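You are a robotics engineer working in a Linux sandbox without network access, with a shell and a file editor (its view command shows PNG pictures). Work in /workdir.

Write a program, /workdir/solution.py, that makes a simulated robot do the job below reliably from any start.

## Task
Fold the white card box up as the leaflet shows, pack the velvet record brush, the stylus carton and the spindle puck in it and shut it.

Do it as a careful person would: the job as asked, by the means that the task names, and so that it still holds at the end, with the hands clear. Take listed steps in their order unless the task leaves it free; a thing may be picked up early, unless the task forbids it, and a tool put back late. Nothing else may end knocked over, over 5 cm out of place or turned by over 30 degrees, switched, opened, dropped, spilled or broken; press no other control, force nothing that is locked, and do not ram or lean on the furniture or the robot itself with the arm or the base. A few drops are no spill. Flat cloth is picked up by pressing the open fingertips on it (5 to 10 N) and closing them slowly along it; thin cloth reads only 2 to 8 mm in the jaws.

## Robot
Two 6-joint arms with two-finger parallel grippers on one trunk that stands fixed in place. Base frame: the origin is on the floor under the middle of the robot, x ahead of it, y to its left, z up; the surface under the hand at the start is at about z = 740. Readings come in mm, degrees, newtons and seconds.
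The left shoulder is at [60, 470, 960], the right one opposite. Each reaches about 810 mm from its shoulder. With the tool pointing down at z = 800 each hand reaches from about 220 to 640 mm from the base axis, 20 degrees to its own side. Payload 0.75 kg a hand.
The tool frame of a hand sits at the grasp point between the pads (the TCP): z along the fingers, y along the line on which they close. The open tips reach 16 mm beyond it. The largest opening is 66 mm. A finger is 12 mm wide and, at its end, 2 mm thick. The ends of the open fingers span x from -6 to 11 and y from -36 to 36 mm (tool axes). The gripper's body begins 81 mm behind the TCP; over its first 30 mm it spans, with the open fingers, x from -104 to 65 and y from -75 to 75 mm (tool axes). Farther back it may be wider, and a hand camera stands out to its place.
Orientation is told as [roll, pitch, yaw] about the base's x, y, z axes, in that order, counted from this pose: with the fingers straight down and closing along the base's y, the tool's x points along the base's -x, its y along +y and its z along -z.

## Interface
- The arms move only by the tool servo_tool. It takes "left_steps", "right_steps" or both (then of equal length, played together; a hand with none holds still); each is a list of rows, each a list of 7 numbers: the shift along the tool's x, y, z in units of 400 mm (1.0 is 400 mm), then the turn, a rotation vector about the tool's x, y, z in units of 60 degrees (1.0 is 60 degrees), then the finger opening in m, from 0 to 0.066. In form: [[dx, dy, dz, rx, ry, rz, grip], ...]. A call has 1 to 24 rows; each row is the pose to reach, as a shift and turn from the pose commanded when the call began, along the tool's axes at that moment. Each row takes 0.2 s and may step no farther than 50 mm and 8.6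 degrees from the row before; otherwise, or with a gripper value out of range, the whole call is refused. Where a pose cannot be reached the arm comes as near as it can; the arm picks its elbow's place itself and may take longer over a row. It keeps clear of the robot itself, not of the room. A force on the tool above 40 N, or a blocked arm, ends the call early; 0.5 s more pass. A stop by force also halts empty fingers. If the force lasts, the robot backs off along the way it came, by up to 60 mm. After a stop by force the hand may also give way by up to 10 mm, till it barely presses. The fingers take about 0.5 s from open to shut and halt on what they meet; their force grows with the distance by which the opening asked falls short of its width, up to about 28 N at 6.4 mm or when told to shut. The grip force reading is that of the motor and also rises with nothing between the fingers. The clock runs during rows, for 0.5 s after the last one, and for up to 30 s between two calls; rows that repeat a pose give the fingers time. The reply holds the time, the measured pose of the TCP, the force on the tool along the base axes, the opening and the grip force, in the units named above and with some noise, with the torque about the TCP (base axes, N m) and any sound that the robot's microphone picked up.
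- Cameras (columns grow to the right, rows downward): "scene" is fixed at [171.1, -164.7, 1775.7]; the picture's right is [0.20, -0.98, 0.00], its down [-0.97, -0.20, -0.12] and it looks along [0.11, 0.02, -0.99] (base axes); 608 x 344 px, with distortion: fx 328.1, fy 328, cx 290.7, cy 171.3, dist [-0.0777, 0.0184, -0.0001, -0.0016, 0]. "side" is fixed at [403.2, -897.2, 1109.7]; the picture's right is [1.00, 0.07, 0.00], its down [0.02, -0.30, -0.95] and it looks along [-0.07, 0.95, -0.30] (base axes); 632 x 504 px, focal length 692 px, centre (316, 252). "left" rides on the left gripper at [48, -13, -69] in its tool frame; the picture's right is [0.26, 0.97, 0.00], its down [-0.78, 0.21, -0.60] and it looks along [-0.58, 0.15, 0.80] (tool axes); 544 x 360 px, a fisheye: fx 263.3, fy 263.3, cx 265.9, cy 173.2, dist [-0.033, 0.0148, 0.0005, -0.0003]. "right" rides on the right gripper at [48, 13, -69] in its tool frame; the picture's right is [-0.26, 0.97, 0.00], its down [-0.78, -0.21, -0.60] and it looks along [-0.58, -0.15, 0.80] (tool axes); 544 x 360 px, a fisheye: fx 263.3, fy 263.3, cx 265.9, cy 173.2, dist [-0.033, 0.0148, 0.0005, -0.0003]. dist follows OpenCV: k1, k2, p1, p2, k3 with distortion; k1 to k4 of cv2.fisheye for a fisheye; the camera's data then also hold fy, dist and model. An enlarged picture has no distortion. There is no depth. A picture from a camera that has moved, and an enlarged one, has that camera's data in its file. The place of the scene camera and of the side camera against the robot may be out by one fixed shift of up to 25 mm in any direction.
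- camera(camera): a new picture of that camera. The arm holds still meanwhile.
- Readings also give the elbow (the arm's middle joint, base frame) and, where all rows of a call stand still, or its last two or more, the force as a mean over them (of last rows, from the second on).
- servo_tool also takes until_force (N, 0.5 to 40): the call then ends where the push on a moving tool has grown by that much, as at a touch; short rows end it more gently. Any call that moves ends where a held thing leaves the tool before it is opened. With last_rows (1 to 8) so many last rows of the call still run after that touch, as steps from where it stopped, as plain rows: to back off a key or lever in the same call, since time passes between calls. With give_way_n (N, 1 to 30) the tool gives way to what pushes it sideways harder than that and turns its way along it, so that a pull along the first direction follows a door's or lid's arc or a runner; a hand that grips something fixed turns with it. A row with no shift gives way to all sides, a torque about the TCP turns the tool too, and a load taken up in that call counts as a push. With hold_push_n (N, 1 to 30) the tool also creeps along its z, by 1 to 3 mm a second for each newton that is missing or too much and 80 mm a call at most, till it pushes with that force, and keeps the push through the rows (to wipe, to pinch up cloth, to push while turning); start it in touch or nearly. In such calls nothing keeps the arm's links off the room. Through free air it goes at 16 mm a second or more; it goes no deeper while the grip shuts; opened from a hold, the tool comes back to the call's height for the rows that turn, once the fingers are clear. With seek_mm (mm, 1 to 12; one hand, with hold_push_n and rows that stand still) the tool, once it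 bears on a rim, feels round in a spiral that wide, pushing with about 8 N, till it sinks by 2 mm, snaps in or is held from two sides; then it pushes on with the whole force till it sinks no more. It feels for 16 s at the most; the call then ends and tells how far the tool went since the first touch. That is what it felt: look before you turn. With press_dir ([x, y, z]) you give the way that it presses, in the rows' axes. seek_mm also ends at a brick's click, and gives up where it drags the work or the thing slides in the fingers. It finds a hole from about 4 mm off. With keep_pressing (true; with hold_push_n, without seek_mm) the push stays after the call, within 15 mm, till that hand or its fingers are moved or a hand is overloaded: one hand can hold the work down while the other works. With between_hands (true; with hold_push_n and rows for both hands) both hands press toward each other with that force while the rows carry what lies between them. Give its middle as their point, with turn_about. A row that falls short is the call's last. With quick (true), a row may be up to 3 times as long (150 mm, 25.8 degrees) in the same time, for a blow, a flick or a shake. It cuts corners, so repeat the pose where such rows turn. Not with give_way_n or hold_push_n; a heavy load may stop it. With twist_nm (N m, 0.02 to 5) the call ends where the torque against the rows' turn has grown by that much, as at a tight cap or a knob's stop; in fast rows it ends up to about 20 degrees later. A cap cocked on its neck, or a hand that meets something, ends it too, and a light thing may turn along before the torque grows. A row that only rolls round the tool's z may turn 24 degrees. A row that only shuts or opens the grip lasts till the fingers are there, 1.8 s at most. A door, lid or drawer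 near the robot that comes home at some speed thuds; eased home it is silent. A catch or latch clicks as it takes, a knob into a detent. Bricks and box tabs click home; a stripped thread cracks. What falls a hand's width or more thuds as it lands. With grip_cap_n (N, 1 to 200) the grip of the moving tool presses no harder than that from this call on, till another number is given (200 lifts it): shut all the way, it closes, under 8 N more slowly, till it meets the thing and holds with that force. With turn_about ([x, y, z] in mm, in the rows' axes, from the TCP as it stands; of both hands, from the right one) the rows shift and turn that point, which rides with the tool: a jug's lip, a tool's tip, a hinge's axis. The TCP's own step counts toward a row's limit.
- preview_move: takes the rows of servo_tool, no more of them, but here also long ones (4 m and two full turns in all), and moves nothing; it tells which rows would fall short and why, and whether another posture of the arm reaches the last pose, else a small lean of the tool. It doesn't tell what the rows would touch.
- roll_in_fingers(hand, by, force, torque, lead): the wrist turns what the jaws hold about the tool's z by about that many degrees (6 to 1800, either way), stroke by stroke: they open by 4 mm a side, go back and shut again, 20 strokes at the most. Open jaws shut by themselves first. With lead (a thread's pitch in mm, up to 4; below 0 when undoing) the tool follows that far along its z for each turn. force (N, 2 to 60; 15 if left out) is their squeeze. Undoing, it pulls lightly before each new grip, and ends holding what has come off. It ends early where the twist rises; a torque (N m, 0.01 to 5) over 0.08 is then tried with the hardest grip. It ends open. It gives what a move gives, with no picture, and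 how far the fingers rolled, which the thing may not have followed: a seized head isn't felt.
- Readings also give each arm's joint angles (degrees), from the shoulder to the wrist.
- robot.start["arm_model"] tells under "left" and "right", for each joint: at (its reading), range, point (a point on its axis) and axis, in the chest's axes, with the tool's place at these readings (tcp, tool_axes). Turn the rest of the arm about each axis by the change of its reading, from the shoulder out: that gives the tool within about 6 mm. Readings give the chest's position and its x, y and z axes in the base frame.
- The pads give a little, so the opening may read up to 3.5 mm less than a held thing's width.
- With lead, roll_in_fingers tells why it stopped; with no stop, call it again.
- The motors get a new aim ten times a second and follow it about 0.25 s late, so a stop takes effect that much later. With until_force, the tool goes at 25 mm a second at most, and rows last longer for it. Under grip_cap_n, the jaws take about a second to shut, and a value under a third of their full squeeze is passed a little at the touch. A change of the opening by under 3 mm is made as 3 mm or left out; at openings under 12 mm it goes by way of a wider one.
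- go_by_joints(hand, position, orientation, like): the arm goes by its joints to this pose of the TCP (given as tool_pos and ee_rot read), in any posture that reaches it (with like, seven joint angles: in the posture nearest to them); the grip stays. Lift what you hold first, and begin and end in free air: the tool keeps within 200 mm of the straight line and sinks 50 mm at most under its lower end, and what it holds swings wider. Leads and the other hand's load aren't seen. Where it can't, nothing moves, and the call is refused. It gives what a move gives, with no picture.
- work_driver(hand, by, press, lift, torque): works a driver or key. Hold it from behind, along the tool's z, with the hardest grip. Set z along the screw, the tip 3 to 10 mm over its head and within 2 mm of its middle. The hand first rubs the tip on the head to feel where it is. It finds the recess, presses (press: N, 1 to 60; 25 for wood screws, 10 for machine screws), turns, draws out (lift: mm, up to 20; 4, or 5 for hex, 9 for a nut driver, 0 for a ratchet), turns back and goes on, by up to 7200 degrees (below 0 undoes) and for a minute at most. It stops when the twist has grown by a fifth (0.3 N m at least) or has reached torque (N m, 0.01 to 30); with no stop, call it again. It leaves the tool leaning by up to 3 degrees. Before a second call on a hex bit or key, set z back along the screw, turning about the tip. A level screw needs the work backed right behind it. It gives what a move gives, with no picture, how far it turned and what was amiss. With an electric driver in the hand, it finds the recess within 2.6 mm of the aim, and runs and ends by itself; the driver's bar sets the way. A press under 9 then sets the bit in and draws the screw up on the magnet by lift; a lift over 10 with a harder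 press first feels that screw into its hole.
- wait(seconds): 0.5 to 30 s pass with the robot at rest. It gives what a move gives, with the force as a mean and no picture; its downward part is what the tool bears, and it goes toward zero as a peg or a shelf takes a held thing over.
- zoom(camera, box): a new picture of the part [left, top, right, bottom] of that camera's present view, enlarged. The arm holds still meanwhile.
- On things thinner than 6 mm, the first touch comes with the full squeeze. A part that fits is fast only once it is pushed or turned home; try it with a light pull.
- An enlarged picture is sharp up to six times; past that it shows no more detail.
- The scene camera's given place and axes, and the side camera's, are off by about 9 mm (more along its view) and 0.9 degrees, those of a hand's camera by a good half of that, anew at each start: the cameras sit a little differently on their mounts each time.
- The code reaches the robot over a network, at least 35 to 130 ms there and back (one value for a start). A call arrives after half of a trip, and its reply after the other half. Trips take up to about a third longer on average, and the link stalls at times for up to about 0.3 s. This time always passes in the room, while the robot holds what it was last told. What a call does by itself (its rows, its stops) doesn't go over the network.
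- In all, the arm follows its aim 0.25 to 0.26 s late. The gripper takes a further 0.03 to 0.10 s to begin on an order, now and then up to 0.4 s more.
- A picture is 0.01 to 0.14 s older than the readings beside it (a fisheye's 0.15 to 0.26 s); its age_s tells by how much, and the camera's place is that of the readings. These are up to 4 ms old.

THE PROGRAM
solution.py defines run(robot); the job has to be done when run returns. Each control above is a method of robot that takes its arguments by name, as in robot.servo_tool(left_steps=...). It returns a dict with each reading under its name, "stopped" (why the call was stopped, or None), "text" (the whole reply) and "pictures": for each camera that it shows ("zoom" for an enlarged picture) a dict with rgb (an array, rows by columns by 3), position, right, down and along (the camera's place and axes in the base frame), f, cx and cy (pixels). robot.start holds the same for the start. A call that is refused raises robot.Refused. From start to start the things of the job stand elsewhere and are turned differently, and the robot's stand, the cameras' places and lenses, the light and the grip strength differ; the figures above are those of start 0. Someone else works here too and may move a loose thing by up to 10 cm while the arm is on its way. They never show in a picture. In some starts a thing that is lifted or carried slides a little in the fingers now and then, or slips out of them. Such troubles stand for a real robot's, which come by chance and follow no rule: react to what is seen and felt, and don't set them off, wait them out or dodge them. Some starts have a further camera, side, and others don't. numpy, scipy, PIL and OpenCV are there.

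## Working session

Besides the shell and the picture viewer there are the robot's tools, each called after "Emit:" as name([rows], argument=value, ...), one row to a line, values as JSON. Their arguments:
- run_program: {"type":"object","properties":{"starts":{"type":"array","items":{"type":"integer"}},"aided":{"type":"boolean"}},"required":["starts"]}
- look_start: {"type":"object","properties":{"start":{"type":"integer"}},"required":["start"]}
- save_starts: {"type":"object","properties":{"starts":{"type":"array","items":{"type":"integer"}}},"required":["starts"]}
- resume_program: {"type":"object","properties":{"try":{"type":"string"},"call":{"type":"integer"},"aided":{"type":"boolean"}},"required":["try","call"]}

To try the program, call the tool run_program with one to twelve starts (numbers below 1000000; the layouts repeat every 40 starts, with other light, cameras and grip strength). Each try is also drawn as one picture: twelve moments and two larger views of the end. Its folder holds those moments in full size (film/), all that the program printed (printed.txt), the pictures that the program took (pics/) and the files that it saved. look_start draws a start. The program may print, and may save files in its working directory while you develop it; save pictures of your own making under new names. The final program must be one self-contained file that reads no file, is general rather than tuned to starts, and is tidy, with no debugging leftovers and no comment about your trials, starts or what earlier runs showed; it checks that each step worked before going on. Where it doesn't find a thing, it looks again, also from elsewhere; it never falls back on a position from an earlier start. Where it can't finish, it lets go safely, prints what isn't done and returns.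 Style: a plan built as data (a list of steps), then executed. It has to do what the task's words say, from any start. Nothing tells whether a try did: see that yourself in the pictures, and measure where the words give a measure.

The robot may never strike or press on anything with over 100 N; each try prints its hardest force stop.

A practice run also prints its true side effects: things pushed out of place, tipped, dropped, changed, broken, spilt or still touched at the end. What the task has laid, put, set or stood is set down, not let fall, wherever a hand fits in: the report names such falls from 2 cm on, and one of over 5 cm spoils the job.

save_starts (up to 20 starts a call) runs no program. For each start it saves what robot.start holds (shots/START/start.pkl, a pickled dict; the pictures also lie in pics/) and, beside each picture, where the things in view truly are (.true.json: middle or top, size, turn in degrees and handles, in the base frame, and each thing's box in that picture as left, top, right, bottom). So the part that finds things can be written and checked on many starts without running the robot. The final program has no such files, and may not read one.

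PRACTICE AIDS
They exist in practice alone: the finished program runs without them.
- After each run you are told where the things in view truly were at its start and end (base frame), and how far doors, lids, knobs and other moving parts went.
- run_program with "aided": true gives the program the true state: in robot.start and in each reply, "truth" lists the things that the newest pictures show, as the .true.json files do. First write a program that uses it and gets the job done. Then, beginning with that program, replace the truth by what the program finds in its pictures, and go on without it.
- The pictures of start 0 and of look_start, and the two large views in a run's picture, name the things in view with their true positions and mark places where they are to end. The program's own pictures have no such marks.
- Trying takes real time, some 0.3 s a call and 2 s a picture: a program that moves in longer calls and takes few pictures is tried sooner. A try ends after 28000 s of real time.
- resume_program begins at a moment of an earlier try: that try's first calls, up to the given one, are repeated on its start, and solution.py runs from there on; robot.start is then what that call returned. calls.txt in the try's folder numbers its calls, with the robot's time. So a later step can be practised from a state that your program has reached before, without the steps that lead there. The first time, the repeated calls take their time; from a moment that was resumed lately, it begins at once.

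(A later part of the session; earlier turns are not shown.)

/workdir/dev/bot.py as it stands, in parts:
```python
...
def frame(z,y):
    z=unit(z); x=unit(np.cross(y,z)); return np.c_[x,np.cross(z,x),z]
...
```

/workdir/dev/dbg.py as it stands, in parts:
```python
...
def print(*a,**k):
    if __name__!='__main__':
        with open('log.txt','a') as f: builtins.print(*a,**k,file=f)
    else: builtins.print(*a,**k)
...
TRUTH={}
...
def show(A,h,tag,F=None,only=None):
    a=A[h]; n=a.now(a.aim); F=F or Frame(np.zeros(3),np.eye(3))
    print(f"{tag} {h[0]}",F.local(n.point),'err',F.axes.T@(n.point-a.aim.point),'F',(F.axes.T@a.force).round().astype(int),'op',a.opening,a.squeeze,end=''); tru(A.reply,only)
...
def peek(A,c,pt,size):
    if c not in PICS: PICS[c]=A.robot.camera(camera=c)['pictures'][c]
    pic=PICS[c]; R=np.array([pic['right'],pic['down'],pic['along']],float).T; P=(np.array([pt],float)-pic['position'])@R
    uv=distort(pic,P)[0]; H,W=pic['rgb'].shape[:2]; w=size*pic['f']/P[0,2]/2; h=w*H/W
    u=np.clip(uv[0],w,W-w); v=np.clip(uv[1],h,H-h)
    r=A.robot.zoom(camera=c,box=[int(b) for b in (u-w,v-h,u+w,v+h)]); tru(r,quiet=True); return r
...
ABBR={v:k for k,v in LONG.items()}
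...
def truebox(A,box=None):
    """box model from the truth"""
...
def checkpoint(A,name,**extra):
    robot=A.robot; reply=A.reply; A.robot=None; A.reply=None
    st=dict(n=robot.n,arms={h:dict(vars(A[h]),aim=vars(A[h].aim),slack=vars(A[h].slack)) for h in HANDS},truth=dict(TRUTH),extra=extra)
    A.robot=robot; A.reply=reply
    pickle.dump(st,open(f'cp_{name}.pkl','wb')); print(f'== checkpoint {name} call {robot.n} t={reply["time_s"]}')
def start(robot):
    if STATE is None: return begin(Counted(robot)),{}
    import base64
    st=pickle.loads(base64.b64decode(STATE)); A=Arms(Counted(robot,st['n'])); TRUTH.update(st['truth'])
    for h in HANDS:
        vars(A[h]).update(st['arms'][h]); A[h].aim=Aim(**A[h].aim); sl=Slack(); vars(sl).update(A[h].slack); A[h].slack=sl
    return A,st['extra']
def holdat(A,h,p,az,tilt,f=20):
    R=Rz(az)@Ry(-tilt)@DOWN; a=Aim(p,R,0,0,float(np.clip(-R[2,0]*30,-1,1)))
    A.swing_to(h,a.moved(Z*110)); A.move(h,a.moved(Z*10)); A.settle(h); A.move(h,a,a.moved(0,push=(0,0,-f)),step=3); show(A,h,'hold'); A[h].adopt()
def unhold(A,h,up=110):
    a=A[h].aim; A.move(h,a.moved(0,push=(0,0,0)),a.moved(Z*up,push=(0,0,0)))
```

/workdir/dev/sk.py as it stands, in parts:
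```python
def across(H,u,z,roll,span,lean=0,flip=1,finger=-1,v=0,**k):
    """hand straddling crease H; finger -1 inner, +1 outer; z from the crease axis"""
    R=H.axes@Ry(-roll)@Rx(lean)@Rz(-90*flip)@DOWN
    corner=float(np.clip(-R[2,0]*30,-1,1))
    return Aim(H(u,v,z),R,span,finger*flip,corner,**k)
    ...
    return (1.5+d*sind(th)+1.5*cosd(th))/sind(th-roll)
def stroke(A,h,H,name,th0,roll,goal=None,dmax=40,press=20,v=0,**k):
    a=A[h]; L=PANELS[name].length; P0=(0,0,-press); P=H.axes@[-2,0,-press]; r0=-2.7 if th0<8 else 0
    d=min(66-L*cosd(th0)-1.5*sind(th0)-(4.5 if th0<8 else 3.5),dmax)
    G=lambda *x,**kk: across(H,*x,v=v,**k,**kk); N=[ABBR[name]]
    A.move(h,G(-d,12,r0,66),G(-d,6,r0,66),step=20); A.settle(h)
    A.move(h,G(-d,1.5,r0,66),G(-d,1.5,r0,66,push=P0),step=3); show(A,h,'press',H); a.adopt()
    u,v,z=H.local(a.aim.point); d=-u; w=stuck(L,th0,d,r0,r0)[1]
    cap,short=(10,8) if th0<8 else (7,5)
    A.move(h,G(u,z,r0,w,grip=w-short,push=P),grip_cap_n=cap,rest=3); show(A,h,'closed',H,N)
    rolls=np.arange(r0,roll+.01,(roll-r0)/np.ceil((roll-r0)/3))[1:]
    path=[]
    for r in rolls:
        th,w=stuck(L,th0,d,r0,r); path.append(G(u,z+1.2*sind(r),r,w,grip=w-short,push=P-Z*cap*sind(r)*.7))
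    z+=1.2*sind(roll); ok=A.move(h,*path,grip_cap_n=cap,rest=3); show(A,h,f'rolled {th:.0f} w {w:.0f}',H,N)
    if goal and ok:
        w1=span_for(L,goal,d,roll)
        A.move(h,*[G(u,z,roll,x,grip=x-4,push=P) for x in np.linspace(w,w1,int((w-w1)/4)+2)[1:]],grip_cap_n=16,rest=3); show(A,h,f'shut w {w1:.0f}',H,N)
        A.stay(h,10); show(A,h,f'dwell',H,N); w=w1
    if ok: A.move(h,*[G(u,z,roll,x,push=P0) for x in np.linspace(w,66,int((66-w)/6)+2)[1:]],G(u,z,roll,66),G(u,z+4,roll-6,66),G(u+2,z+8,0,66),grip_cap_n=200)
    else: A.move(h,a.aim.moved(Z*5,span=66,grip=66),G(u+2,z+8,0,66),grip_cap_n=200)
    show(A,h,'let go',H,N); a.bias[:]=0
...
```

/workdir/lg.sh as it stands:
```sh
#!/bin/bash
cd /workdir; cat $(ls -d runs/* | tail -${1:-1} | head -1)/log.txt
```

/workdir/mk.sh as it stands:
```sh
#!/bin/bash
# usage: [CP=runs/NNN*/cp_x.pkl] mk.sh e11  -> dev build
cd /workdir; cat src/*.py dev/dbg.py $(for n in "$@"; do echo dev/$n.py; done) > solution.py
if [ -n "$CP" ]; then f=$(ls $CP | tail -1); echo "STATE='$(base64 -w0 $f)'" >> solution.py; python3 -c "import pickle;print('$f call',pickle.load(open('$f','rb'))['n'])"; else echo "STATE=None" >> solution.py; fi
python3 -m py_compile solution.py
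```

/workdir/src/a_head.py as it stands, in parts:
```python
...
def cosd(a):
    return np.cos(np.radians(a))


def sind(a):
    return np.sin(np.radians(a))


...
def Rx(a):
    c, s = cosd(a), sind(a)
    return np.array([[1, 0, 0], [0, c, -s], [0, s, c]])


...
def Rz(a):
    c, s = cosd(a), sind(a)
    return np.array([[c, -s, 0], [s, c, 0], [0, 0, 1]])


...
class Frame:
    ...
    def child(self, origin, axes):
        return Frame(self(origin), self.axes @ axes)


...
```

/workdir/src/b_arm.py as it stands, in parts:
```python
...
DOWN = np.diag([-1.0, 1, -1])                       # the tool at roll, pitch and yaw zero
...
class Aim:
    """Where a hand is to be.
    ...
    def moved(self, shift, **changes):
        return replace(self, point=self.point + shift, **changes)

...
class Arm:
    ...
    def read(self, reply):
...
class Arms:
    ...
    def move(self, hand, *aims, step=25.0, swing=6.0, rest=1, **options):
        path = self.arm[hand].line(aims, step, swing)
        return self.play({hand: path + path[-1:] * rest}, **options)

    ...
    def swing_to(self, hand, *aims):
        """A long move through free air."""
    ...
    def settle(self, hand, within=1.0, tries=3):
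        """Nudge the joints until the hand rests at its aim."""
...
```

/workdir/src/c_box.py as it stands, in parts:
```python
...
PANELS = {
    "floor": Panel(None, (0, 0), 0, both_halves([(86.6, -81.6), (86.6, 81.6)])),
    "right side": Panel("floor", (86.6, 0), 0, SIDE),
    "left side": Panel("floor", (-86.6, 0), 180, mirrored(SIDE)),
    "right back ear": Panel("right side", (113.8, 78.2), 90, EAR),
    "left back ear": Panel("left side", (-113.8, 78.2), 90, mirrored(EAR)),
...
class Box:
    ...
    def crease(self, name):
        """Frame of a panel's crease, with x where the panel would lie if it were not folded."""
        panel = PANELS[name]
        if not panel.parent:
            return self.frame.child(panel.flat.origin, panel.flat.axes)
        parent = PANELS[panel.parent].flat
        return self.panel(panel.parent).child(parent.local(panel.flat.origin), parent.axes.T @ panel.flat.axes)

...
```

```bash
cd /workdir && ./lg.sh; ls runs/031*; ls runs/031*/pics; ls pics; cat dev/mont.py
```

```text
hold l [385.4  88.5 743.3] err [-0.2  1.   0.3] F [ 3 -4 15] op 0.0 19.3 | box=(391, 33, 741, 6, 0)
beside r [ 111.7 -119.2   18.1] err [3.7 0.8 4.1] F [ 1 -1 -5] op 45.2 0.0 | RFE=0.3 RS=77.5
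a r [  66.2 -113.1   18.9] err [ 4.3 -0.3  4.9] F [13  5 -5] op 45.5 0.8 | RFE=35.7 RS=82.1
b r [ 47.3 -70.2  14.2] err [ 1.5 -0.4  0.2] F [-10  -8   4] op 45.2 0.1 | RFE=101.6 RS=78.3
c r [ 45.8 -88.6  15. ] err [ 1.  -0.6  1. ] F [-14  -9   2] op 66.0 0.0 | RFE=51.4 RS=66.2
d r [ 52.1 -57.3  15.7] err [1.9 0.2 1.7] F [-14 -10   3] op 66.0 0.1 | RFE=51.4 RS=66.2
squeezed 24 r [ 67.2 -38.2  15. ] err [ 3.1 -0.2  1. ] F [-1 -2  4] op 23.8 0.9 | box=(391, 34, 741, 6, 0) RFE=51.4 RS=87.4
done r [  48.9 -104.5   88.8] err [1.9 0.5 3.8] F [ 1  1 -6] op 65.7 0.1 | RFE=47.5 RS=78.3
beside r [-107.6 -119.9   13.8] err [ 0.4  0.1 -0.2] F [-5 -5  4] op 45.9 0.1 | LFE=-1.0 LS=76.8
a r [ -63.4 -112.7   14.5] err [-1.6  0.2  0.5] F [-9 -6  3] op 45.9 0.7 | LFE=36.3 LS=81.1
b r [-45.4 -71.1  14.2] err [ 0.4 -1.4  0.2] F [-8 -9  2] op 45.9 0.0 | LFE=102.1 LS=77.1
c r [-44.8 -88.1  14.9] err [-0.  -0.1  0.9] F [ 9  7 -6] op 65.7 0.0 | LFE=52.0 LS=62.7
d r [-49.9 -58.1  14.8] err [ 0.2 -0.6  0.8] F [-6 -8  3] op 65.7 0.0 | LFE=52.0 LS=62.7
squeezed 24 r [-65.3 -38.1  13.8] err [-1.3 -0.1 -0.2] F [-6 -7  2] op 23.8 0.5 | LFE=52.0 LS=83.8
done r [ -45.4 -106.4   86.5] err [ 1.6 -1.4  1.5] F [ 1  0 -4] op 66.0 0.1 | LFE=47.7 LS=77.1
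== checkpoint fe call 139 t=270.4
hold r [402.1 -81.7 743.1] err [-0.3 -1.1  0.1] F [ 2  3 16] op 0.0 5.6 | 
beside l [108.  121.1  13. ] err [-0.   1.1 -1. ] F [10 -7 -5] op 44.9 0.1 | RBE=0.4 RS=78.2
a l [ 64.3 114.   14.2] err [2.4 1.2 0.2] F [ 9 -7 -5] op 45.2 0.7 | box=(391, 34, 741, 6, 0) RBE=38.0 RS=81.3
b l [46.3 70.2 12.9] err [ 0.5  0.5 -1.1] F [-7  8  4] op 44.9 0.0 | box=(391, 34, 742, 6, 0) RBE=103.3 RS=77.6
c l [45.2 88.6 13.5] err [ 0.4  0.6 -0.5] F [-10   6   3] op 66.0 0.1 | RBE=52.4 RS=70.6
d l [50.5 57.8 13.5] err [ 0.3  0.3 -0.5] F [-8  8  3] op 66.0 0.0 | RBE=52.4 RS=70.6
squeezed 24 l [65.8 38.7 13.8] err [ 1.8  0.7 -0.2] F [-7  9  4] op 24.4 0.6 | RBE=52.3 RS=89.1
done l [ 47.7 105.8  84.8] err [ 0.7  0.8 -0.2] F [-1  0 -6] op 66.0 0.0 | RBE=48.3 RS=78.3
beside l [-109.2  120.5   13.7] err [-1.2  0.5 -0.3] F [ 2 -2  3] op 46.2 0.0 | LBE=-0.9 LS=77.1
a l [-64.9 114.   13.7] err [-3.   1.1 -0.3] F [-6  7  4] op 46.5 0.7 | LBE=33.3 LS=81.2
b l [-45.7  71.8  13.6] err [ 0.1  2.  -0.4] F [-5  8  2] op 46.2 0.0 | LBE=102.0 LS=77.3
c l [-45.2  88.2  13.6] err [-0.4  0.2 -0.4] F [ 6 -7 -6] op 66.0 0.1 | LBE=52.4 LS=64.0
d l [-50.7  58.4  13.7] err [-0.5  0.9 -0.3] F [-4  8  3] op 66.0 0.1 | LBE=52.4 LS=64.0
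squeezed 24 l [-65.3  38.9  13.5] err [-1.3  0.9 -0.5] F [-3  6  2] op 23.4 0.4 | LBE=52.3 LS=82.9
done l [-46.8 106.   84.6] err [ 0.2  1.  -0.4] F [ 1  0 -6] op 66.0 0.0 | LBE=46.6 LS=77.3
== checkpoint be call 169 t=334.0
calls.txt
cp_be.pkl
cp_fe.pkl
film
film.png
log.txt
pics
printed.txt
solution.py
136_scene.json
136_scene.png
137_scene.json
137_scene.png
145_scene.json
145_scene.png
160_right.json
160_right.png
173_right.json
173_right.png
176_scene.json
176_scene.png
185_scene.json
185_scene.png
197_left.json
197_left.png
207_left.json
207_left.png
209_scene.json
209_scene.png
210_side.json
210_side.png
211_zoom.json
211_zoom.png
a.png
grip.png
leaf.png
m0.png
m1.png
rect.png
t.png
import cv2,numpy as np,glob,sys
def mont(fs,cols=3,w=520,out='pics/a.png',gam=.8):
    I=[]
    for f in fs:
        i=cv2.imread(f); i=cv2.resize(i,(w,int(i.shape[0]*w/i.shape[1])),interpolation=cv2.INTER_AREA); i=(255*(i/255.)**gam).astype(np.uint8)
        cv2.putText(i,f.split('/')[-1][:-4],(4,14),0,.5,(0,255,255),1); I.append(i)
    H=max(i.shape[0] for i in I); I=[cv2.copyMakeBorder(i,0,H-i.shape[0],0,0,0) for i in I]
    while len(I)%cols: I.append(I[0]*0)
    cv2.imwrite(out,np.vstack([np.hstack(I[k:k+cols]) for k in range(0,len(I),cols)]))
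if __name__=='__main__':
    d=sorted(glob.glob('runs/'+sys.argv[1]+'*'))[-1] if sys.argv[1]!='last' else sorted(glob.glob('runs/*'))[-1]
    fs=[f for f in sorted(glob.glob(d+'/'+sys.argv[2]+'.png')) if '/000_' not in f]
    if len(sys.argv)>3: fs=eval('fs['+sys.argv[3]+']') if ':' in sys.argv[3] else [fs[int(k)] for k in sys.argv[3].split(',')]
    cols=int(sys.argv[4]) if len(sys.argv)>4 else 3
    mont(fs,min(cols,len(fs)),int(sys.argv[5]) if len(sys.argv)>5 else 480); print(d,len(fs))
def plot(panels,out='pics/a.png',W=330,H=300):
    """panels: list of (title,[(x,y),...])"""
    I=[]; cols=[(0,0,255),(0,150,0),(255,0,0),(0,150,200),(200,0,200),(100,100,100)]
    for t,S in panels:
        im=np.full((H,W,3),255,np.uint8); X=np.concatenate([s[0] for s in S]); Y=np.concatenate([s[1] for s in S])
        x0,x1,y0,y1=X.min(),X.max()+1e-9,Y.min(),Y.max()+1e-9
        f=lambda x,y:(int(15+(x-x0)/(x1-x0)*(W-30)),int(H-15-(y-y0)/(y1-y0)*(H-45)))
        cv2.line(im,f(0,y0),f(0,y1),(200,200,200)); cv2.line(im,f(x0,0),f(x1,0),(200,200,200))
        for k,(x,y) in enumerate(S):
            P=[f(a,b) for a,b in zip(x,y)]; cv2.polylines(im,[np.array(P)],False,cols[k%6],1,cv2.LINE_AA)
            for p in P: cv2.circle(im,p,2,cols[k%6],-1)
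        cv2.putText(im,f'{t} x {x0:.1f}..{x1:.1f} y {y0:.1f}..{y1:.1f}',(4,14),0,.45,(0,0,0),1); I.append(im)
    cv2.imwrite(out,np.hstack(I))
```

View /workdir/start0/pics/000_side.png

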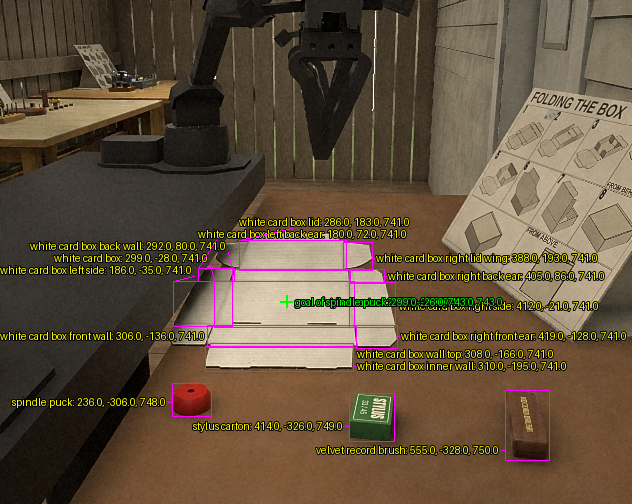

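```bash
cd /workdir && python3 dev/mont.py 031 'pics/*' 3,4,7,8,10,11 3 520; cat runs/031*/printed.txt | tail -30
```

```text
runs/031_start8 6
```

View /workdir/pics/a.png

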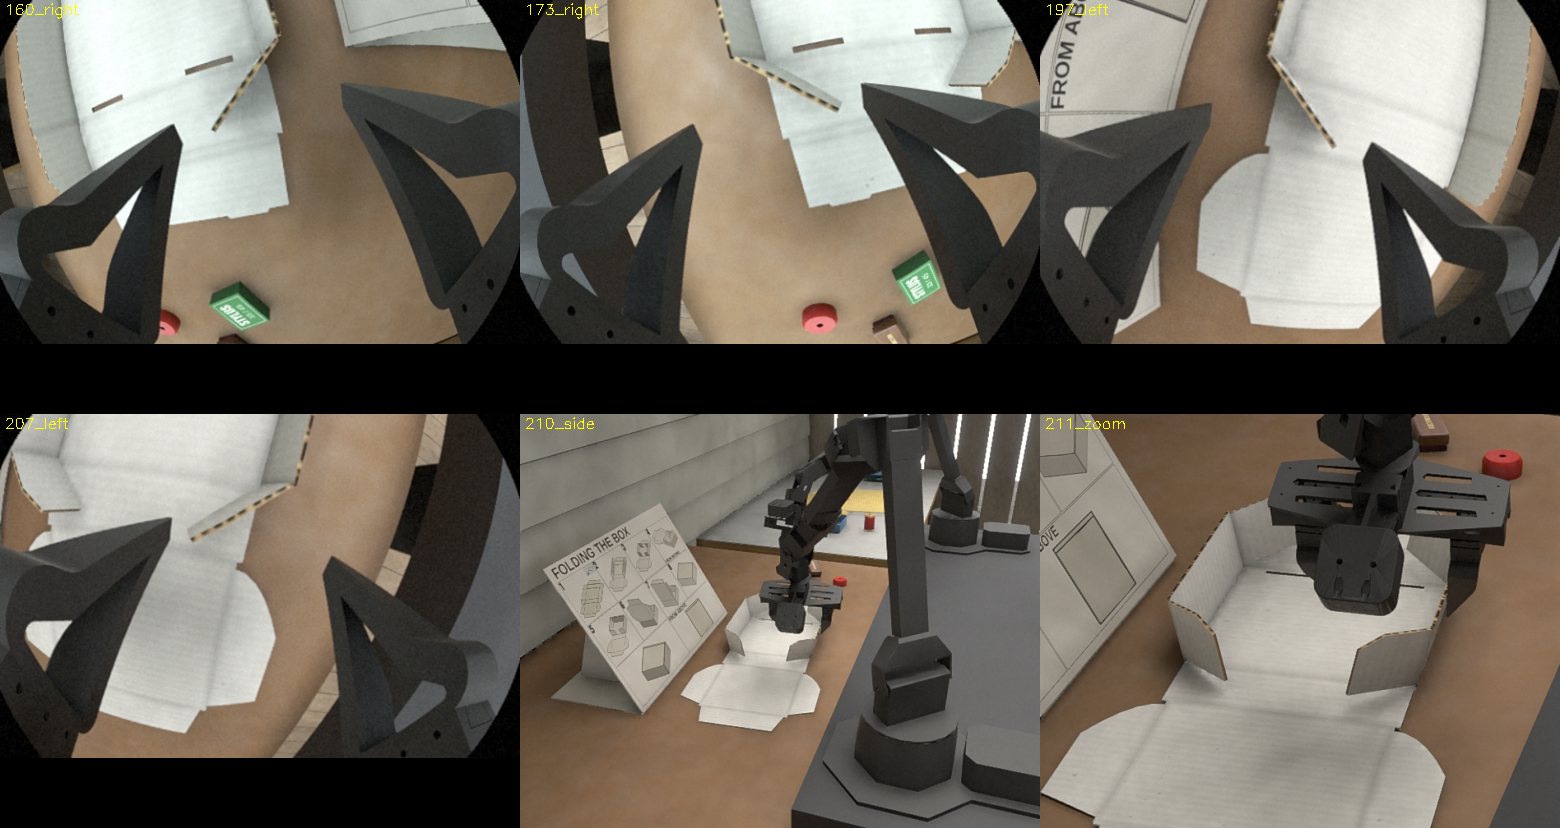

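View /workdir/pics/leaf.png

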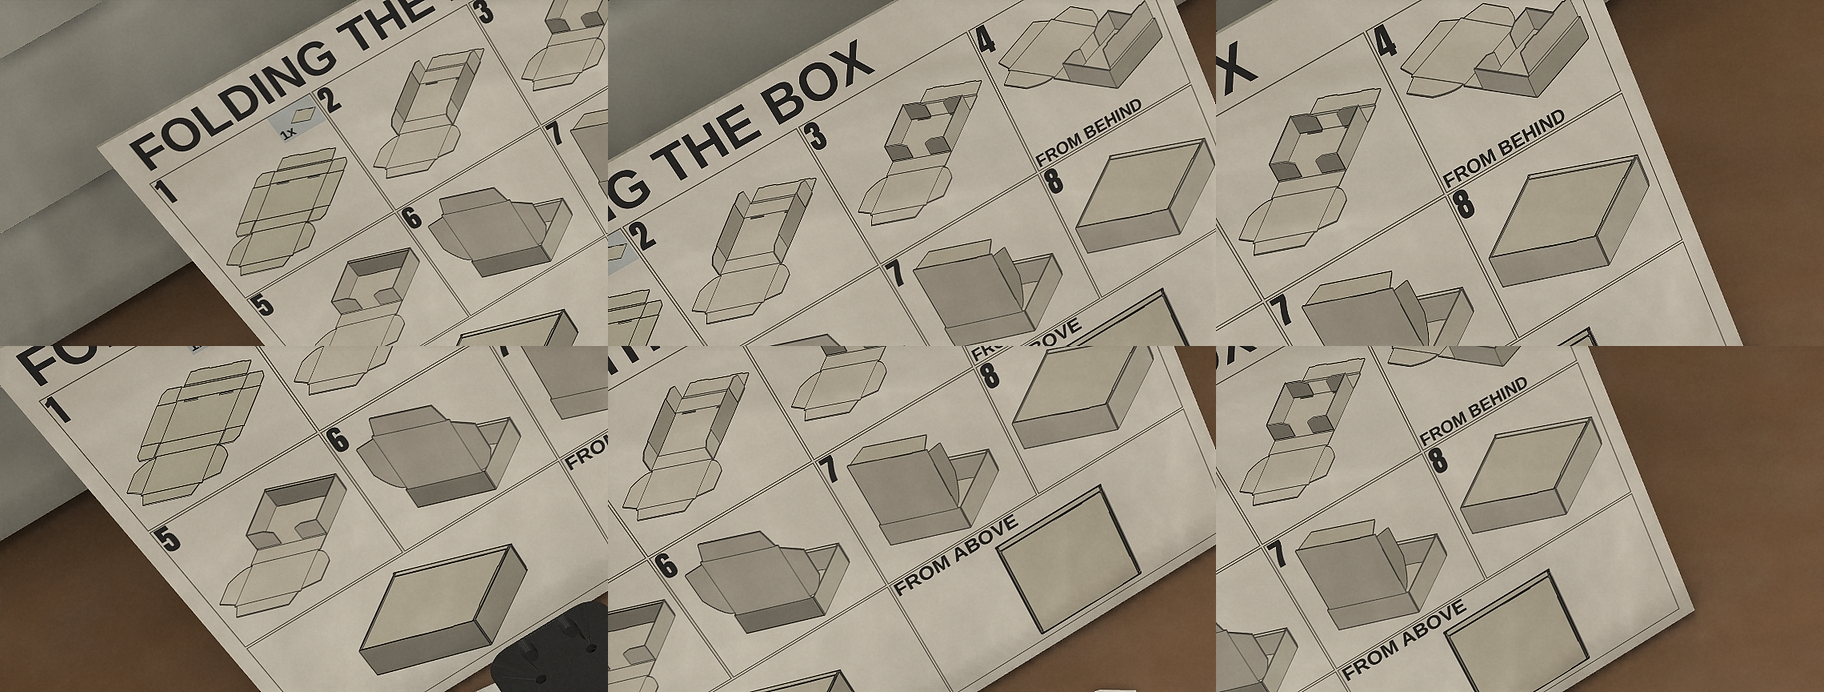

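```bash
cd /workdir && cat >> dev/sk.py <<'EOF'
def ear2(A,h,box,sx,sy,goal=152,lean=20,z=14,r=38):
    name=('right' if sx>0 else 'left')+(' back' if sy>0 else ' front')+' ear'; N=[ABBR[name],'RS' if sx>0 else 'LS']; B=box.frame
    R=B.axes@Rx(-sy*lean)@Rz(90*sy)@DOWN
    G=lambda x,y,w,z=z: Aim(B(sx*x,sy*y,z),R,w,sx*sy,1)
    arc=lambda p: (89-r*sind(p)+1.5*cosd(p),78.2+r*cosd(p)+1.5*sind(p))
    A.swing_to(h,G(60,135,66,85)); A.move(h,G(60,130,66),step=15); A.settle(h,1.5); show(A,h,'beside',B,N)
    for p in (60,80,100,120,135):
        A.move(h,G(*arc(p),66),step=8); show(A,h,f'p{p}',B,N)
    x,y=arc(goal); x0,y0=arc(135)
    A.move(h,G(x0,y0,50),G(x0,y0,36),step=4); show(A,h,'near',B,N)
    A.move(h,G(x,y,89.5-x),step=4,rest=6,grip_cap_n=10); show(A,h,f'squeezed {89.5-x:.0f}',B,N)
    A.move(h,G(x0,y0,45),G(*arc(120),66),step=10); show(A,h,'back',B,N)
    A.move(h,G(*arc(100),66),G(*arc(75),66),step=10); show(A,h,'back2',B,N)
    A.move(h,G(52,105,66,85),step=20); show(A,h,'done',B,N)
EOF
cat > dev/e14.py <<'EOF'
def run(robot):
    A,_=start(robot); box=truebox(A)
    holdat(A,'right',box.frame(0,-115,3),80,22,16); truebox(A,box)
    ear2(A,'left',box,-1,1); A.robot.camera(camera='left')
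    ear2(A,'left',box,1,1); A.robot.camera(camera='left')
    unhold(A,'right'); A.swing_to('right',Aim(box.frame(0,-220,150),DOWN,66)); truebox(A,box)
    holdat(A,'left',box.frame(0,45,3),-80,22,16); truebox(A,box)
    ear2(A,'right',box,1,-1); A.robot.camera(camera='right')
    ear2(A,'right',box,-1,-1); A.robot.camera(camera='right')
    checkpoint(A,'ears'); peek(A,'side',box.frame(0,0,20),400)
EOF
CP='runs/031*/cp_be.pkl' ./mk.sh sk e14
```

```text
runs/031_start8/cp_be.pkl call 169
```

Emit:
resume_program(try="031_start8", call=169, aided=true)

```text
start 8: the program ran to its end; ended at 450 s after 78 calls; force stops 0; side effects: care box is still touched; picture: runs/032_start8/film.png
truly, at the start (base frame, mm): white card box middle [343.0, 69.0, 741.0], turned 3.0 degrees; velvet record brush middle [423.0, -366.0, 750.0], turned -64.0 degrees; white card box inside top [342.0, 71.0, 743.0], turned 3.0 degrees; stylus carton middle [437.0, -241.0, 749.0], turned 93.0 degrees; spindle puck middle [465.0, -150.0, 748.0], turned 19.0 degrees; white card box back wall middle [336.0, 177.0, 741.0], turned to -0.0 degrees (shut 90.0, open 0.0); white card box left side middle [230.0, 62.0, 741.0], turned to -0.0 degrees (shut 90.0, open 0.0); white card box right side middle [456.0, 76.0, 741.0], turned to -0.0 degrees (shut 90.0, open 0.0); white card box front wall middle [349.0, -39.0, 741.0], turned to -0.0 degrees (shut 90.0, open 0.0); white card box left back ear middle [223.0, 170.0, 741.0], turned to 0.0 degrees (shut 90.0, open 0.0); white card box right back ear middle [449.0, 183.0, 741.0], turned to 0.0 degrees (shut 90.0, open 0.0); white card box wall top middle [351.0, -69.0, 741.0], turned to -0.0 degrees (shut 90.0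, open 0.0); white card box left front ear middle [236.0, -45.0, 741.0], turned to -0.0 degrees (shut 90.0, open 0.0); white card box right front ear middle [462.0, -32.0, 741.0], turned to -0.0 degrees (shut 90.0, open 0.0); white card box inner wall middle [352.0, -98.0, 741.0], turned to -0.0 degrees (shut 90.0, open 0.0); white card box lid middle [330.0, 280.0, 741.0], turned to 0.0 degrees (shut 90.0, open 0.0)
truly, at the end (base frame, mm): white card box middle [389.0, 34.0, 741.0], turned 6.0 degrees; velvet record brush middle [423.0, -366.0, 750.0], turned -64.0 degrees; white card box inside top [389.0, 36.0, 743.0], turned 6.0 degrees; stylus carton middle [433.0, -262.0, 749.0], turned 119.0 degrees; spindle puck middle [330.0, -300.0, 748.0], turned 19.0 degrees; white card box back wall middle [378.0, 142.0, 741.0], turned to 0.0 degrees (shut 90.0, open 0.0); white card box left back ear middle [316.0, 108.0, 775.0], turned to 83.4 degrees (shut 90.0, open 0.0); white card box left front ear middle [333.0, -53.0, 775.0], turned to 84.6 degrees (shut 90.0, open 0.0); white card box right back ear middle [447.0, 123.0, 775.0], turned to 83.0 degrees (shut 90.0, open 0.0); white card box left side middle [297.0, 24.0, 767.0], turned to 75.2 degrees (shut 90.0, open 0.0); white card box right side middle [483.0, 44.0, 767.0], turned to 73.0 degrees (shut 90.0, open 0.0); white card box front wall middle [401.0, -73.0, 742.0], turned to 0.0 degrees (shut 90.0, open 0.0); white card box wall top middle [404.0, -103.0, 742.0], turned to 0.2 degrees (shut 90.0, open 0.0); white card box inner wall middle [407.0, -132.0, 742.0], turned to 0.0 degrees (shut 90.0, open 0.0); white card box right front ear middle [465.0, -41.0, 775.0], turned to 80.7 degrees (shut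 90.0, open 0.0); white card box lid middle [366.0, 244.0, 741.0], turned to -0.0 degrees (shut 90.0, open 0.0)
truly, parts that move: white card box back wall turns from 90 (shut) to 0 (open) degrees: -0 at the start, -0.1 to -0 on the way, 0 at the end; white card box left side turns from 90 (shut) to 0 (open) degrees: -0 at the start, -0 to 83.8 on the way, 75.2 at the end; white card box right side turns from 90 (shut) to 0 (open) degrees: -0 at the start, -0 to 89.1 on the way, 73 at the end; white card box front wall turns from 90 (shut) to 0 (open) degrees: -0 at the start, -0 to -0 on the way, 0 at the end; white card box left back ear turns from 90 (shut) to 0 (open) degrees: 0 at the start, -1 to 158 on the way, 83.4 at the end; white card box right back ear turns from 90 (shut) to 0 (open) degrees: 0 at the start, 0 to 152.8 on the way, 83 at the end; white card box wall top turns from 90 (shut) to 0 (open) degrees: -0 at the start, -0 to 0.2 on the way, 0.2 at the end; white card box left front ear turns from 90 (shut) to 0 (open) degrees: -0 at the start, -1 to 157.7 on the way, 84.6 at the end
```

```bash
cd /workdir && ./lg.sh
```

```text
hold r [402.8 -79.2 742.8] err [-0.3  1.2 -0.2] F [ 8  8 13] op 0.0 5.7 | 
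beside l [-60.6 131.3  14.1] err [-0.6  1.3  0.1] F [-2  3  4] op 66.0 0.0 | LBE=46.6 LS=77.3
p60 l [-57.   99.7  13.3] err [-0.1  1.2 -0.7] F [-3  7  4] op 66.0 0.1 | LBE=64.5 LS=76.6
p80 l [-52.2  87.5  13.1] err [-0.3  1.2 -0.9] F [-5  6  2] op 66.0 0.0 | LBE=78.6 LS=76.4
p100 l [-51.4  74.9  12.6] err [-0.1  1.8 -1.4] F [-3  8  2] op 66.0 0.0 | LBE=97.5 LS=74.5
p120 l [-55.5  62.1  13.2] err [-0.1  1.6 -0.8] F [-4  8  2] op 66.0 0.0 | LBE=118.3 LS=71.7
p135 l [-60.7  54.8  13.3] err [ 0.3  2.4 -0.7] F [-3  9  2] op 66.0 0.0 | LBE=132.4 LS=68.1
near l [-60.6  53.7  13.2] err [ 0.5  1.3 -0.8] F [-4  6  4] op 39.9 1.1 | LBE=134.4 LS=70.6
squeezed 20 l [-72.3  45.9  13.3] err [-2.4  0.6 -0.7] F [-4  6  3] op 18.2 0.5 | box=(391, 33, 742, 6, 0) LBE=158.0 LS=81.9
back l [-56.1  60.1  14.2] err [-0.7 -0.4  0.2] F [ 5 -9 -5] op 66.0 0.1 | LBE=122.2 LS=75.7
back2 l [-52.6  88.7  14.4] err [ 0.1 -0.8  0.4] F [ 5 -8 -6] op 66.0 0.1 | LBE=83.5 LS=75.6
done l [-51.7 106.1  85.5] err [0.3 1.1 0.5] F [ 4 -7 -5] op 66.0 0.1 | LBE=83.4 LS=75.6
beside l [ 61.3 129.9  13.7] err [ 1.3 -0.1 -0.3] F [ 1 -1  1] op 66.0 0.0 | RBE=48.3 RS=78.3
p60 l [57.  99.2 14.1] err [0.2 0.7 0.1] F [-8  8  4] op 66.0 0.1 | RBE=65.0 RS=77.8
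p80 l [53.4 87.5 13.8] err [ 1.6  1.3 -0.2] F [-7  7  2] op 66.0 0.1 | RBE=78.3 RS=77.7
p100 l [52.5 74.4 14. ] err [1.2 1.4 0. ] F [-10   9   3] op 66.0 0.2 | RBE=97.9 RS=77.7
p120 l [56.3 62.1 14.4] err [1.  1.6 0.4] F [-9 10  2] op 66.0 0.0 | RBE=117.8 RS=76.7
p135 l [62.1 53.7 14.2] err [1.1 1.4 0.2] F [-9 10  2] op 66.0 0.1 | RBE=133.3 RS=74.8
near l [61.  52.7 13.9] err [-0.1  0.3 -0.1] F [ 3 -2 -6] op 38.0 0.2 | RBE=133.8 RS=75.1
squeezed 20 l [72.  47.9 13.4] err [ 2.1  2.5 -0.6] F [-8 10  4] op 19.8 0.5 | box=(390, 33, 742, 6, 0) RBE=152.8 RS=83.0
back l [55.2 61.7 14.6] err [-0.2  1.2  0.6] F [  8 -10  -5] op 66.0 0.0 | RBE=117.7 RS=77.7
back2 l [53.9 90.  13.8] err [ 1.2  0.5 -0.2] F [10 -9 -6] op 66.0 0.1 | RBE=83.1 RS=77.6
done l [ 52.1 106.7  84.4] err [ 0.1  1.7 -0.6] F [ 7 -6 -5] op 66.0 0.2 | RBE=83.1 RS=77.6
hold l [385.1  78.3 743.1] err [-0.4  0.3  0.1] F [ 6 -6 15] op 0.0 12.5 | box=(390, 33, 741, 6, 0)
beside r [  60.2 -131.6   13.1] err [ 0.2 -1.6 -0.9] F [-13  -7   3] op 66.0 0.1 | box=(390, 34, 741, 6, 0) RFE=47.5 RS=77.6
p60 r [ 56.9 -99.2  13.4] err [ 0.1 -0.7 -0.6] F [-14  -9   2] op 66.0 0.1 | RFE=63.2 RS=77.4
p80 r [ 52.4 -87.3  14.5] err [ 0.6 -1.   0.5] F [-14 -10   2] op 66.0 0.0 | RFE=76.8 RS=77.2
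p100 r [ 51.8 -74.8  13.8] err [ 0.5 -1.8 -0.2] F [-14 -10   2] op 66.0 0.1 | RFE=94.0 RS=77.2
p120 r [ 55.9 -62.7  13.6] err [ 0.5 -2.2 -0.4] F [-9 -8  3] op 66.0 0.0 | RFE=112.5 RS=77.2
p135 r [ 60.6 -53.8  13.5] err [-0.4 -1.4 -0.5] F [-16 -12   3] op 66.0 0.1 | RFE=127.5 RS=75.6
near r [ 61.  -53.4  14. ] err [-0. -1.  0.] F [ 1 -1 -6] op 36.0 0.5 | RFE=129.2 RS=78.0
squeezed 20 r [ 73.2 -47.   14.5] err [ 3.3 -1.7  0.5] F [-2 -2  3] op 18.2 0.6 | RFE=152.8 RS=86.1
back r [ 53.2 -61.9  14.5] err [-2.1 -1.5  0.5] F [17 12 -5] op 66.0 0.2 | RFE=111.3 RS=73.1
back2 r [ 52.7 -89.3  15.2] err [0.  0.2 1.2] F [16 10 -5] op 66.0 0.1 | RFE=80.7 RS=73.0
done r [  52.1 -105.4   86.2] err [ 0.1 -0.4  1.2] F [13  9 -3] op 66.0 0.1 | RFE=80.7 RS=73.0
beside r [ -60.4 -130.1   13.1] err [-0.4 -0.1 -0.9] F [-3 -3  4] op 66.0 0.1 | LFE=47.7 LS=75.6
p60 r [-57.5 -98.8  12.2] err [-0.6 -0.3 -1.8] F [-7 -6  4] op 66.0 0.1 | LFE=66.0 LS=75.6
p80 r [-52.6 -87.5  12. ] err [-0.8 -1.2 -2. ] F [-6 -8  2] op 66.0 0.1 | LFE=79.3 LS=75.6
p100 r [-51.3 -74.3  12.3] err [ 0.  -1.2 -1.7] F [-7 -8  3] op 66.0 0.0 | LFE=99.7 LS=74.8
p120 r [-55.7 -61.6  11.8] err [-0.3 -1.1 -2.2] F [-7 -9  3] op 66.0 0.1 | box=(389, 34, 741, 6, 0) LFE=120.2 LS=73.5
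p135 r [-61.1 -54.2  12. ] err [-0.  -1.8 -2. ] F [-6 -8  5] op 66.0 0.3 | LFE=134.4 LS=69.6
near r [-59.2 -53.9  11.5] err [ 1.9 -1.5 -2.5] F [-5 -6  2] op 39.9 0.9 | LFE=132.9 LS=72.8
squeezed 20 r [-71.2 -45.6  12.2] err [-1.4 -0.3 -1.8] F [-2 -4  2] op 18.2 0.8 | LFE=157.7 LS=82.8
back r [-54.2 -60.6  14.8] err [ 1.2 -0.1  0.8] F [ 7  8 -5] op 66.0 0.1 | LFE=121.3 LS=75.2
back2 r [-52.3 -89.7  14.7] err [ 0.4 -0.2  0.7] F [ 6  7 -5] op 66.0 0.2 | LFE=84.6 LS=75.2
done r [ -52.7 -106.3   83.2] err [-0.7 -1.3 -1.8] F [ 5  4 -5] op 66.0 0.1 | LFE=84.6 LS=75.2
== checkpoint ears call 245 t=450.0
```

```bash
cd /workdir
python3 - <<'EOF'
import re
s=open('/workdir/dev/sk.py').read()
s=s.replace("def stroke(A,h,H,name,th0,roll,goal=None,dmax=40,press=20,v=0,**k):\n    a=A[h]; L=PANELS[name].length;","def stroke(A,h,H,name,th0,roll,goal=None,dmax=40,press=20,v=0,L=None,**k):\n    a=A[h]; L=L or PANELS[name].length;")
open('/workdir/dev/sk.py','w').write(s)
EOF
cat > dev/e14.py <<'EOF'
def run(robot):
    A,_=start(robot); box=truebox(A)
    unhold(A,'left'); A.swing_to('left',Aim(box.frame(0,230,150),DOWN,66)); truebox(A,box)
    H=box.crease('wall top').child([3.3,0,0],np.eye(3))
    A.swing_to('right',across(H,-8,95,0,66,flip=-1))
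    stroke(A,'right',H,'wall top',0,42,L=55.3,flip=-1,v=-5)
    truebox(A,box); print(TRUTH['WT'],TRUTH.get('IW'),TRUTH['box']); checkpoint(A,'s1')
    H=box.crease('wall top').child([3.3,0,0],np.eye(3))
    stroke(A,'right',H,'wall top',TRUTH['WT']+TRUTH.get('IW',0),45,L=55.3,flip=-1,v=-5)
    truebox(A,box); print(TRUTH['WT'],TRUTH.get('IW'),TRUTH['box']); checkpoint(A,'s2')
EOF
CP='runs/032*/cp_ears.pkl' ./mk.sh sk e14
```

```text
runs/032_start8/cp_ears.pkl call 245
```

Emit:
resume_program(try="032_start8", call=245, aided=true)

```text
start 8: the program crashed; ended at 467 s after 8 calls; force stops 0; side effects: care box front is still touched; care box inner is still touched; picture: runs/033_start8/film.png
truly, at the start (base frame, mm): white card box middle [343.0, 69.0, 741.0], turned 3.0 degrees; velvet record brush middle [423.0, -366.0, 750.0], turned -64.0 degrees; white card box inside top [342.0, 71.0, 743.0], turned 3.0 degrees; stylus carton middle [437.0, -241.0, 749.0], turned 93.0 degrees; spindle puck middle [465.0, -150.0, 748.0], turned 19.0 degrees; white card box back wall middle [336.0, 177.0, 741.0], turned to -0.0 degrees (shut 90.0, open 0.0); white card box left side middle [230.0, 62.0, 741.0], turned to -0.0 degrees (shut 90.0, open 0.0); white card box right side middle [456.0, 76.0, 741.0], turned to -0.0 degrees (shut 90.0, open 0.0); white card box front wall middle [349.0, -39.0, 741.0], turned to -0.0 degrees (shut 90.0, open 0.0); white card box left back ear middle [223.0, 170.0, 741.0], turned to 0.0 degrees (shut 90.0, open 0.0); white card box right back ear middle [449.0, 183.0, 741.0], turned to 0.0 degrees (shut 90.0, open 0.0); white card box wall top middle [351.0, -69.0, 741.0], turned to -0.0 degrees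 (shut 90.0, open 0.0); white card box left front ear middle [236.0, -45.0, 741.0], turned to -0.0 degrees (shut 90.0, open 0.0); white card box right front ear middle [462.0, -32.0, 741.0], turned to -0.0 degrees (shut 90.0, open 0.0); white card box inner wall middle [352.0, -98.0, 741.0], turned to -0.0 degrees (shut 90.0, open 0.0); white card box lid middle [330.0, 280.0, 741.0], turned to 0.0 degrees (shut 90.0, open 0.0)
truly, at the end (base frame, mm): white card box middle [390.0, 33.0, 742.0], turned 6.0 degrees; velvet record brush middle [423.0, -366.0, 750.0], turned -64.0 degrees; white card box inside top [389.0, 34.0, 743.0], turned 6.0 degrees; stylus carton middle [433.0, -262.0, 749.0], turned 119.0 degrees; spindle puck middle [330.0, -300.0, 748.0], turned 19.0 degrees; white card box inner wall middle [408.0, -134.0, 742.0], turned to -0.0 degrees (shut 90.0, open 0.0); white card box wall top middle [404.0, -105.0, 741.0], turned to 0.2 degrees (shut 90.0, open 0.0); white card box front wall middle [401.0, -75.0, 741.0], turned to -0.0 degrees (shut 90.0, open 0.0); white card box left front ear middle [334.0, -55.0, 775.0], turned to 84.6 degrees (shut 90.0, open 0.0); white card box right front ear middle [465.0, -43.0, 775.0], turned to 80.7 degrees (shut 90.0, open 0.0); white card box lid middle [367.0, 243.0, 741.0], turned to -0.0 degrees (shut 90.0, open 0.0); white card box lid flap middle [356.0, 341.0, 742.0], turned to 0.2 degrees (shut 90.0, open 0.0); white card box left side middle [297.0, 23.0, 767.0], turned to 75.2 degrees (shut 90.0, open 0.0); white card box right side middle [483.0, 43.0, 767.0], turned to 73.0 degrees (shut 90.0, open 0.0); white card box right lid wing middle [468.0, 257.0, 742.0], turned to 0.3 degrees (shut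 90.0, open 0.0); white card box left lid wing middle [265.0, 235.0, 742.0], turned to 1.3 degrees (shut 90.0, open 0.0)
truly, parts that move: white card box back wall turns from 90 (shut) to 0 (open) degrees: -0 at the start, -0.1 to -0 on the way, -0 at the end; white card box left side turns from 90 (shut) to 0 (open) degrees: -0 at the start, -0 to 82.8 on the way, 75.2 at the end; white card box right side turns from 90 (shut) to 0 (open) degrees: -0 at the start, -0 to 86.1 on the way, 73 at the end; white card box front wall turns from 90 (shut) to 0 (open) degrees: -0 at the start, -0 to -0 on the way, -0 at the end; white card box left back ear turns from 90 (shut) to 0 (open) degrees: 0 at the start, 0 to 158 on the way, 83.4 at the end; white card box right back ear turns from 90 (shut) to 0 (open) degrees: 0 at the start, 0 to 152.8 on the way, 83 at the end; white card box wall top turns from 90 (shut) to 0 (open) degrees: -0 at the start, -0 to 0.2 on the way, 0.2 at the end; white card box left front ear turns from 90 (shut) to 0 (open) degrees: -0 at the start, -0 to 157.7 on the way, 84.6 at the end
Traceback (most recent call last):
  File "solution.py", line 666, in run
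    stroke(A,'right',H,'wall top',0,42,L=55.3,flip=-1,v=-5)
    ~~~~~~^^^^^^^^^^^^^^^^^^^^^^^^^^^^^^^^^^^^^^^^^^^^^^^^^
  File "solution.py", line 607, in stroke
    z+=1.2*sind(roll); ok=A.move(h,*path,grip_cap_n=cap,rest=3); show(A,h,f'rolled {th:.0f} w {w:.0f}',H,N)
                          ~~~~~~^^^^^^^^^^^^^^^^^^^^^^^^^^^^^^^
  File "solution.py", line 374, in move
    path = self.arm[hand].line(aims, step, swing)
  File "solution.py", line 296, in line
    raise Trouble(f"the {self.hand} hand does not reach {aims[-1].point.round()}")
<run_path>.Trouble: the right hand does not reach [ 398. -100.  744.]
```

```bash
cd /workdir && ./lg.sh
```

```text
press r [-4.1 -5.9  1.4] err [ 2.1 -0.9 -0.1] F [-1 -2 20] op 65.3 0.0 | 
closed r [-2.8 -5.8  1.5] err [1.3 0.1 0. ] F [ 9 -6 23] op 57.8 9.6 | box=(390, 33, 742, 6, 0) WT=0.2
```

```bash
cd /workdir && cat > dev/e14.py <<'EOF'
def run(robot):
    A,_=start(robot); box=truebox(A)
    a=A['left'].aim; A.move('left',a.moved(-Y*25,push=-Y*5-Z*14),step=5)
    unhold(A,'left'); A.swing_to('left',Aim(box.frame(0,230,150),DOWN,66)); truebox(A,box)
    H=box.crease('wall top').child([3.3,0,0],np.eye(3))
    A.swing_to('right',across(H,-8,95,0,66,flip=-1)); checkpoint(A,'s0')
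    stroke(A,'right',H,'wall top',0,42,L=55.3,flip=-1,v=-5)
    truebox(A,box); print(TRUTH['WT'],TRUTH.get('IW'),TRUTH['box']); checkpoint(A,'s1')
    H=box.crease('wall top').child([3.3,0,0],np.eye(3))
    stroke(A,'right',H,'wall top',TRUTH['WT']+TRUTH.get('IW',0),45,L=55.3,flip=-1,v=-5)
    truebox(A,box); print(TRUTH['WT'],TRUTH.get('IW'),TRUTH['box']); checkpoint(A,'s2')
EOF
CP='runs/032*/cp_ears.pkl' ./mk.sh sk e14
```

```text
runs/032_start8/cp_ears.pkl call 245
```

Emit:
resume_program(try="032_start8", call=245, aided=true)

```text
start 8: the program crashed; ended at 482 s after 16 calls; force stops 0; side effects: care box front is still touched; care box inner is still touched; picture: runs/034_start8/film.png
truly, at the start (base frame, mm): white card box middle [343.0, 69.0, 741.0], turned 3.0 degrees; velvet record brush middle [423.0, -366.0, 750.0], turned -64.0 degrees; white card box inside top [342.0, 71.0, 743.0], turned 3.0 degrees; stylus carton middle [437.0, -241.0, 749.0], turned 93.0 degrees; spindle puck middle [465.0, -150.0, 748.0], turned 19.0 degrees; white card box back wall middle [336.0, 177.0, 741.0], turned to -0.0 degrees (shut 90.0, open 0.0); white card box left side middle [230.0, 62.0, 741.0], turned to -0.0 degrees (shut 90.0, open 0.0); white card box right side middle [456.0, 76.0, 741.0], turned to -0.0 degrees (shut 90.0, open 0.0); white card box front wall middle [349.0, -39.0, 741.0], turned to -0.0 degrees (shut 90.0, open 0.0); white card box left back ear middle [223.0, 170.0, 741.0], turned to 0.0 degrees (shut 90.0, open 0.0); white card box right back ear middle [449.0, 183.0, 741.0], turned to 0.0 degrees (shut 90.0, open 0.0); white card box wall top middle [351.0, -69.0, 741.0], turned to -0.0 degrees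 (shut 90.0, open 0.0); white card box left front ear middle [236.0, -45.0, 741.0], turned to -0.0 degrees (shut 90.0, open 0.0); white card box right front ear middle [462.0, -32.0, 741.0], turned to -0.0 degrees (shut 90.0, open 0.0); white card box inner wall middle [352.0, -98.0, 741.0], turned to -0.0 degrees (shut 90.0, open 0.0); white card box lid middle [330.0, 280.0, 741.0], turned to 0.0 degrees (shut 90.0, open 0.0)
truly, at the end (base frame, mm): white card box middle [391.0, 13.0, 742.0], turned 6.0 degrees; velvet record brush middle [423.0, -366.0, 750.0], turned -64.0 degrees; white card box inside top [391.0, 14.0, 743.0], turned 6.0 degrees; stylus carton middle [433.0, -262.0, 749.0], turned 119.0 degrees; spindle puck middle [330.0, -300.0, 748.0], turned 19.0 degrees; white card box inner wall middle [408.0, -153.0, 748.0], turned to 12.6 degrees (shut 90.0, open 0.0); white card box wall top middle [405.0, -125.0, 742.0], turned to 1.4 degrees (shut 90.0, open 0.0); white card box front wall middle [402.0, -95.0, 741.0], turned to -0.1 degrees (shut 90.0, open 0.0); white card box left front ear middle [335.0, -74.0, 775.0], turned to 84.4 degrees (shut 90.0, open 0.0); white card box right front ear middle [466.0, -63.0, 775.0], turned to 80.5 degrees (shut 90.0, open 0.0); white card box lid middle [370.0, 223.0, 741.0], turned to 0.0 degrees (shut 90.0, open 0.0); white card box lid flap middle [360.0, 321.0, 742.0], turned to 0.2 degrees (shut 90.0, open 0.0); white card box left side middle [298.0, 3.0, 767.0], turned to 75.2 degrees (shut 90.0, open 0.0); white card box right side middle [485.0, 22.0, 767.0], turned to 73.0 degrees (shut 90.0, open 0.0); white card box right lid wing middle [471.0, 237.0, 742.0], turned to 0.3 degrees (shut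 90.0, open 0.0); white card box left lid wing middle [267.0, 216.0, 742.0], turned to 1.3 degrees (shut 90.0, open 0.0)
truly, parts that move: white card box back wall turns from 90 (shut) to 0 (open) degrees: -0 at the start, -0 to -0 on the way, -0 at the end; white card box left side turns from 90 (shut) to 0 (open) degrees: -0 at the start, -0 to 75.2 on the way, 75.2 at the end; white card box right side turns from 90 (shut) to 0 (open) degrees: -0 at the start, -0 to 73 on the way, 73 at the end; white card box front wall turns from 90 (shut) to 0 (open) degrees: -0 at the start, -0.1 to 0.1 on the way, -0.1 at the end; white card box left back ear turns from 90 (shut) to 0 (open) degrees: 0 at the start, 0 to 83.4 on the way, 83.3 at the end; white card box right back ear turns from 90 (shut) to 0 (open) degrees: 0 at the start, 0 to 83 on the way, 82.9 at the end; white card box wall top turns from 90 (shut) to 0 (open) degrees: -0 at the start, -0 to 12.1 on the way, 1.4 at the end; white card box left front ear turns from 90 (shut) to 0 (open) degrees: -0 at the start, -0 to 84.6 on the way, 84.4 at the end
Traceback (most recent call last):
  File "solution.py", line 670, in run
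    stroke(A,'right',H,'wall top',TRUTH['WT']+TRUTH.get('IW',0),45,L=55.3,flip=-1,v=-5)
    ~~~~~~^^^^^^^^^^^^^^^^^^^^^^^^^^^^^^^^^^^^^^^^^^^^^^^^^^^^^^^^^^^^^^^^^^^^^^^^^^^^^
  File "solution.py", line 607, in stroke
    z+=1.2*sind(roll); ok=A.move(h,*path,grip_cap_n=cap,rest=3); show(A,h,f'rolled {th:.0f} w {w:.0f}',H,N)
                          ~~~~~~^^^^^^^^^^^^^^^^^^^^^^^^^^^^^^^
  File "solution.py", line 374, in move
    path = self.arm[hand].line(aims, step, swing)
  File "solution.py", line 296, in line
    raise Trouble(f"the {self.hand} hand does not reach {aims[-1].point.round()}")
<run_path>.Trouble: the right hand does not reach [ 397. -117.  744.]
```

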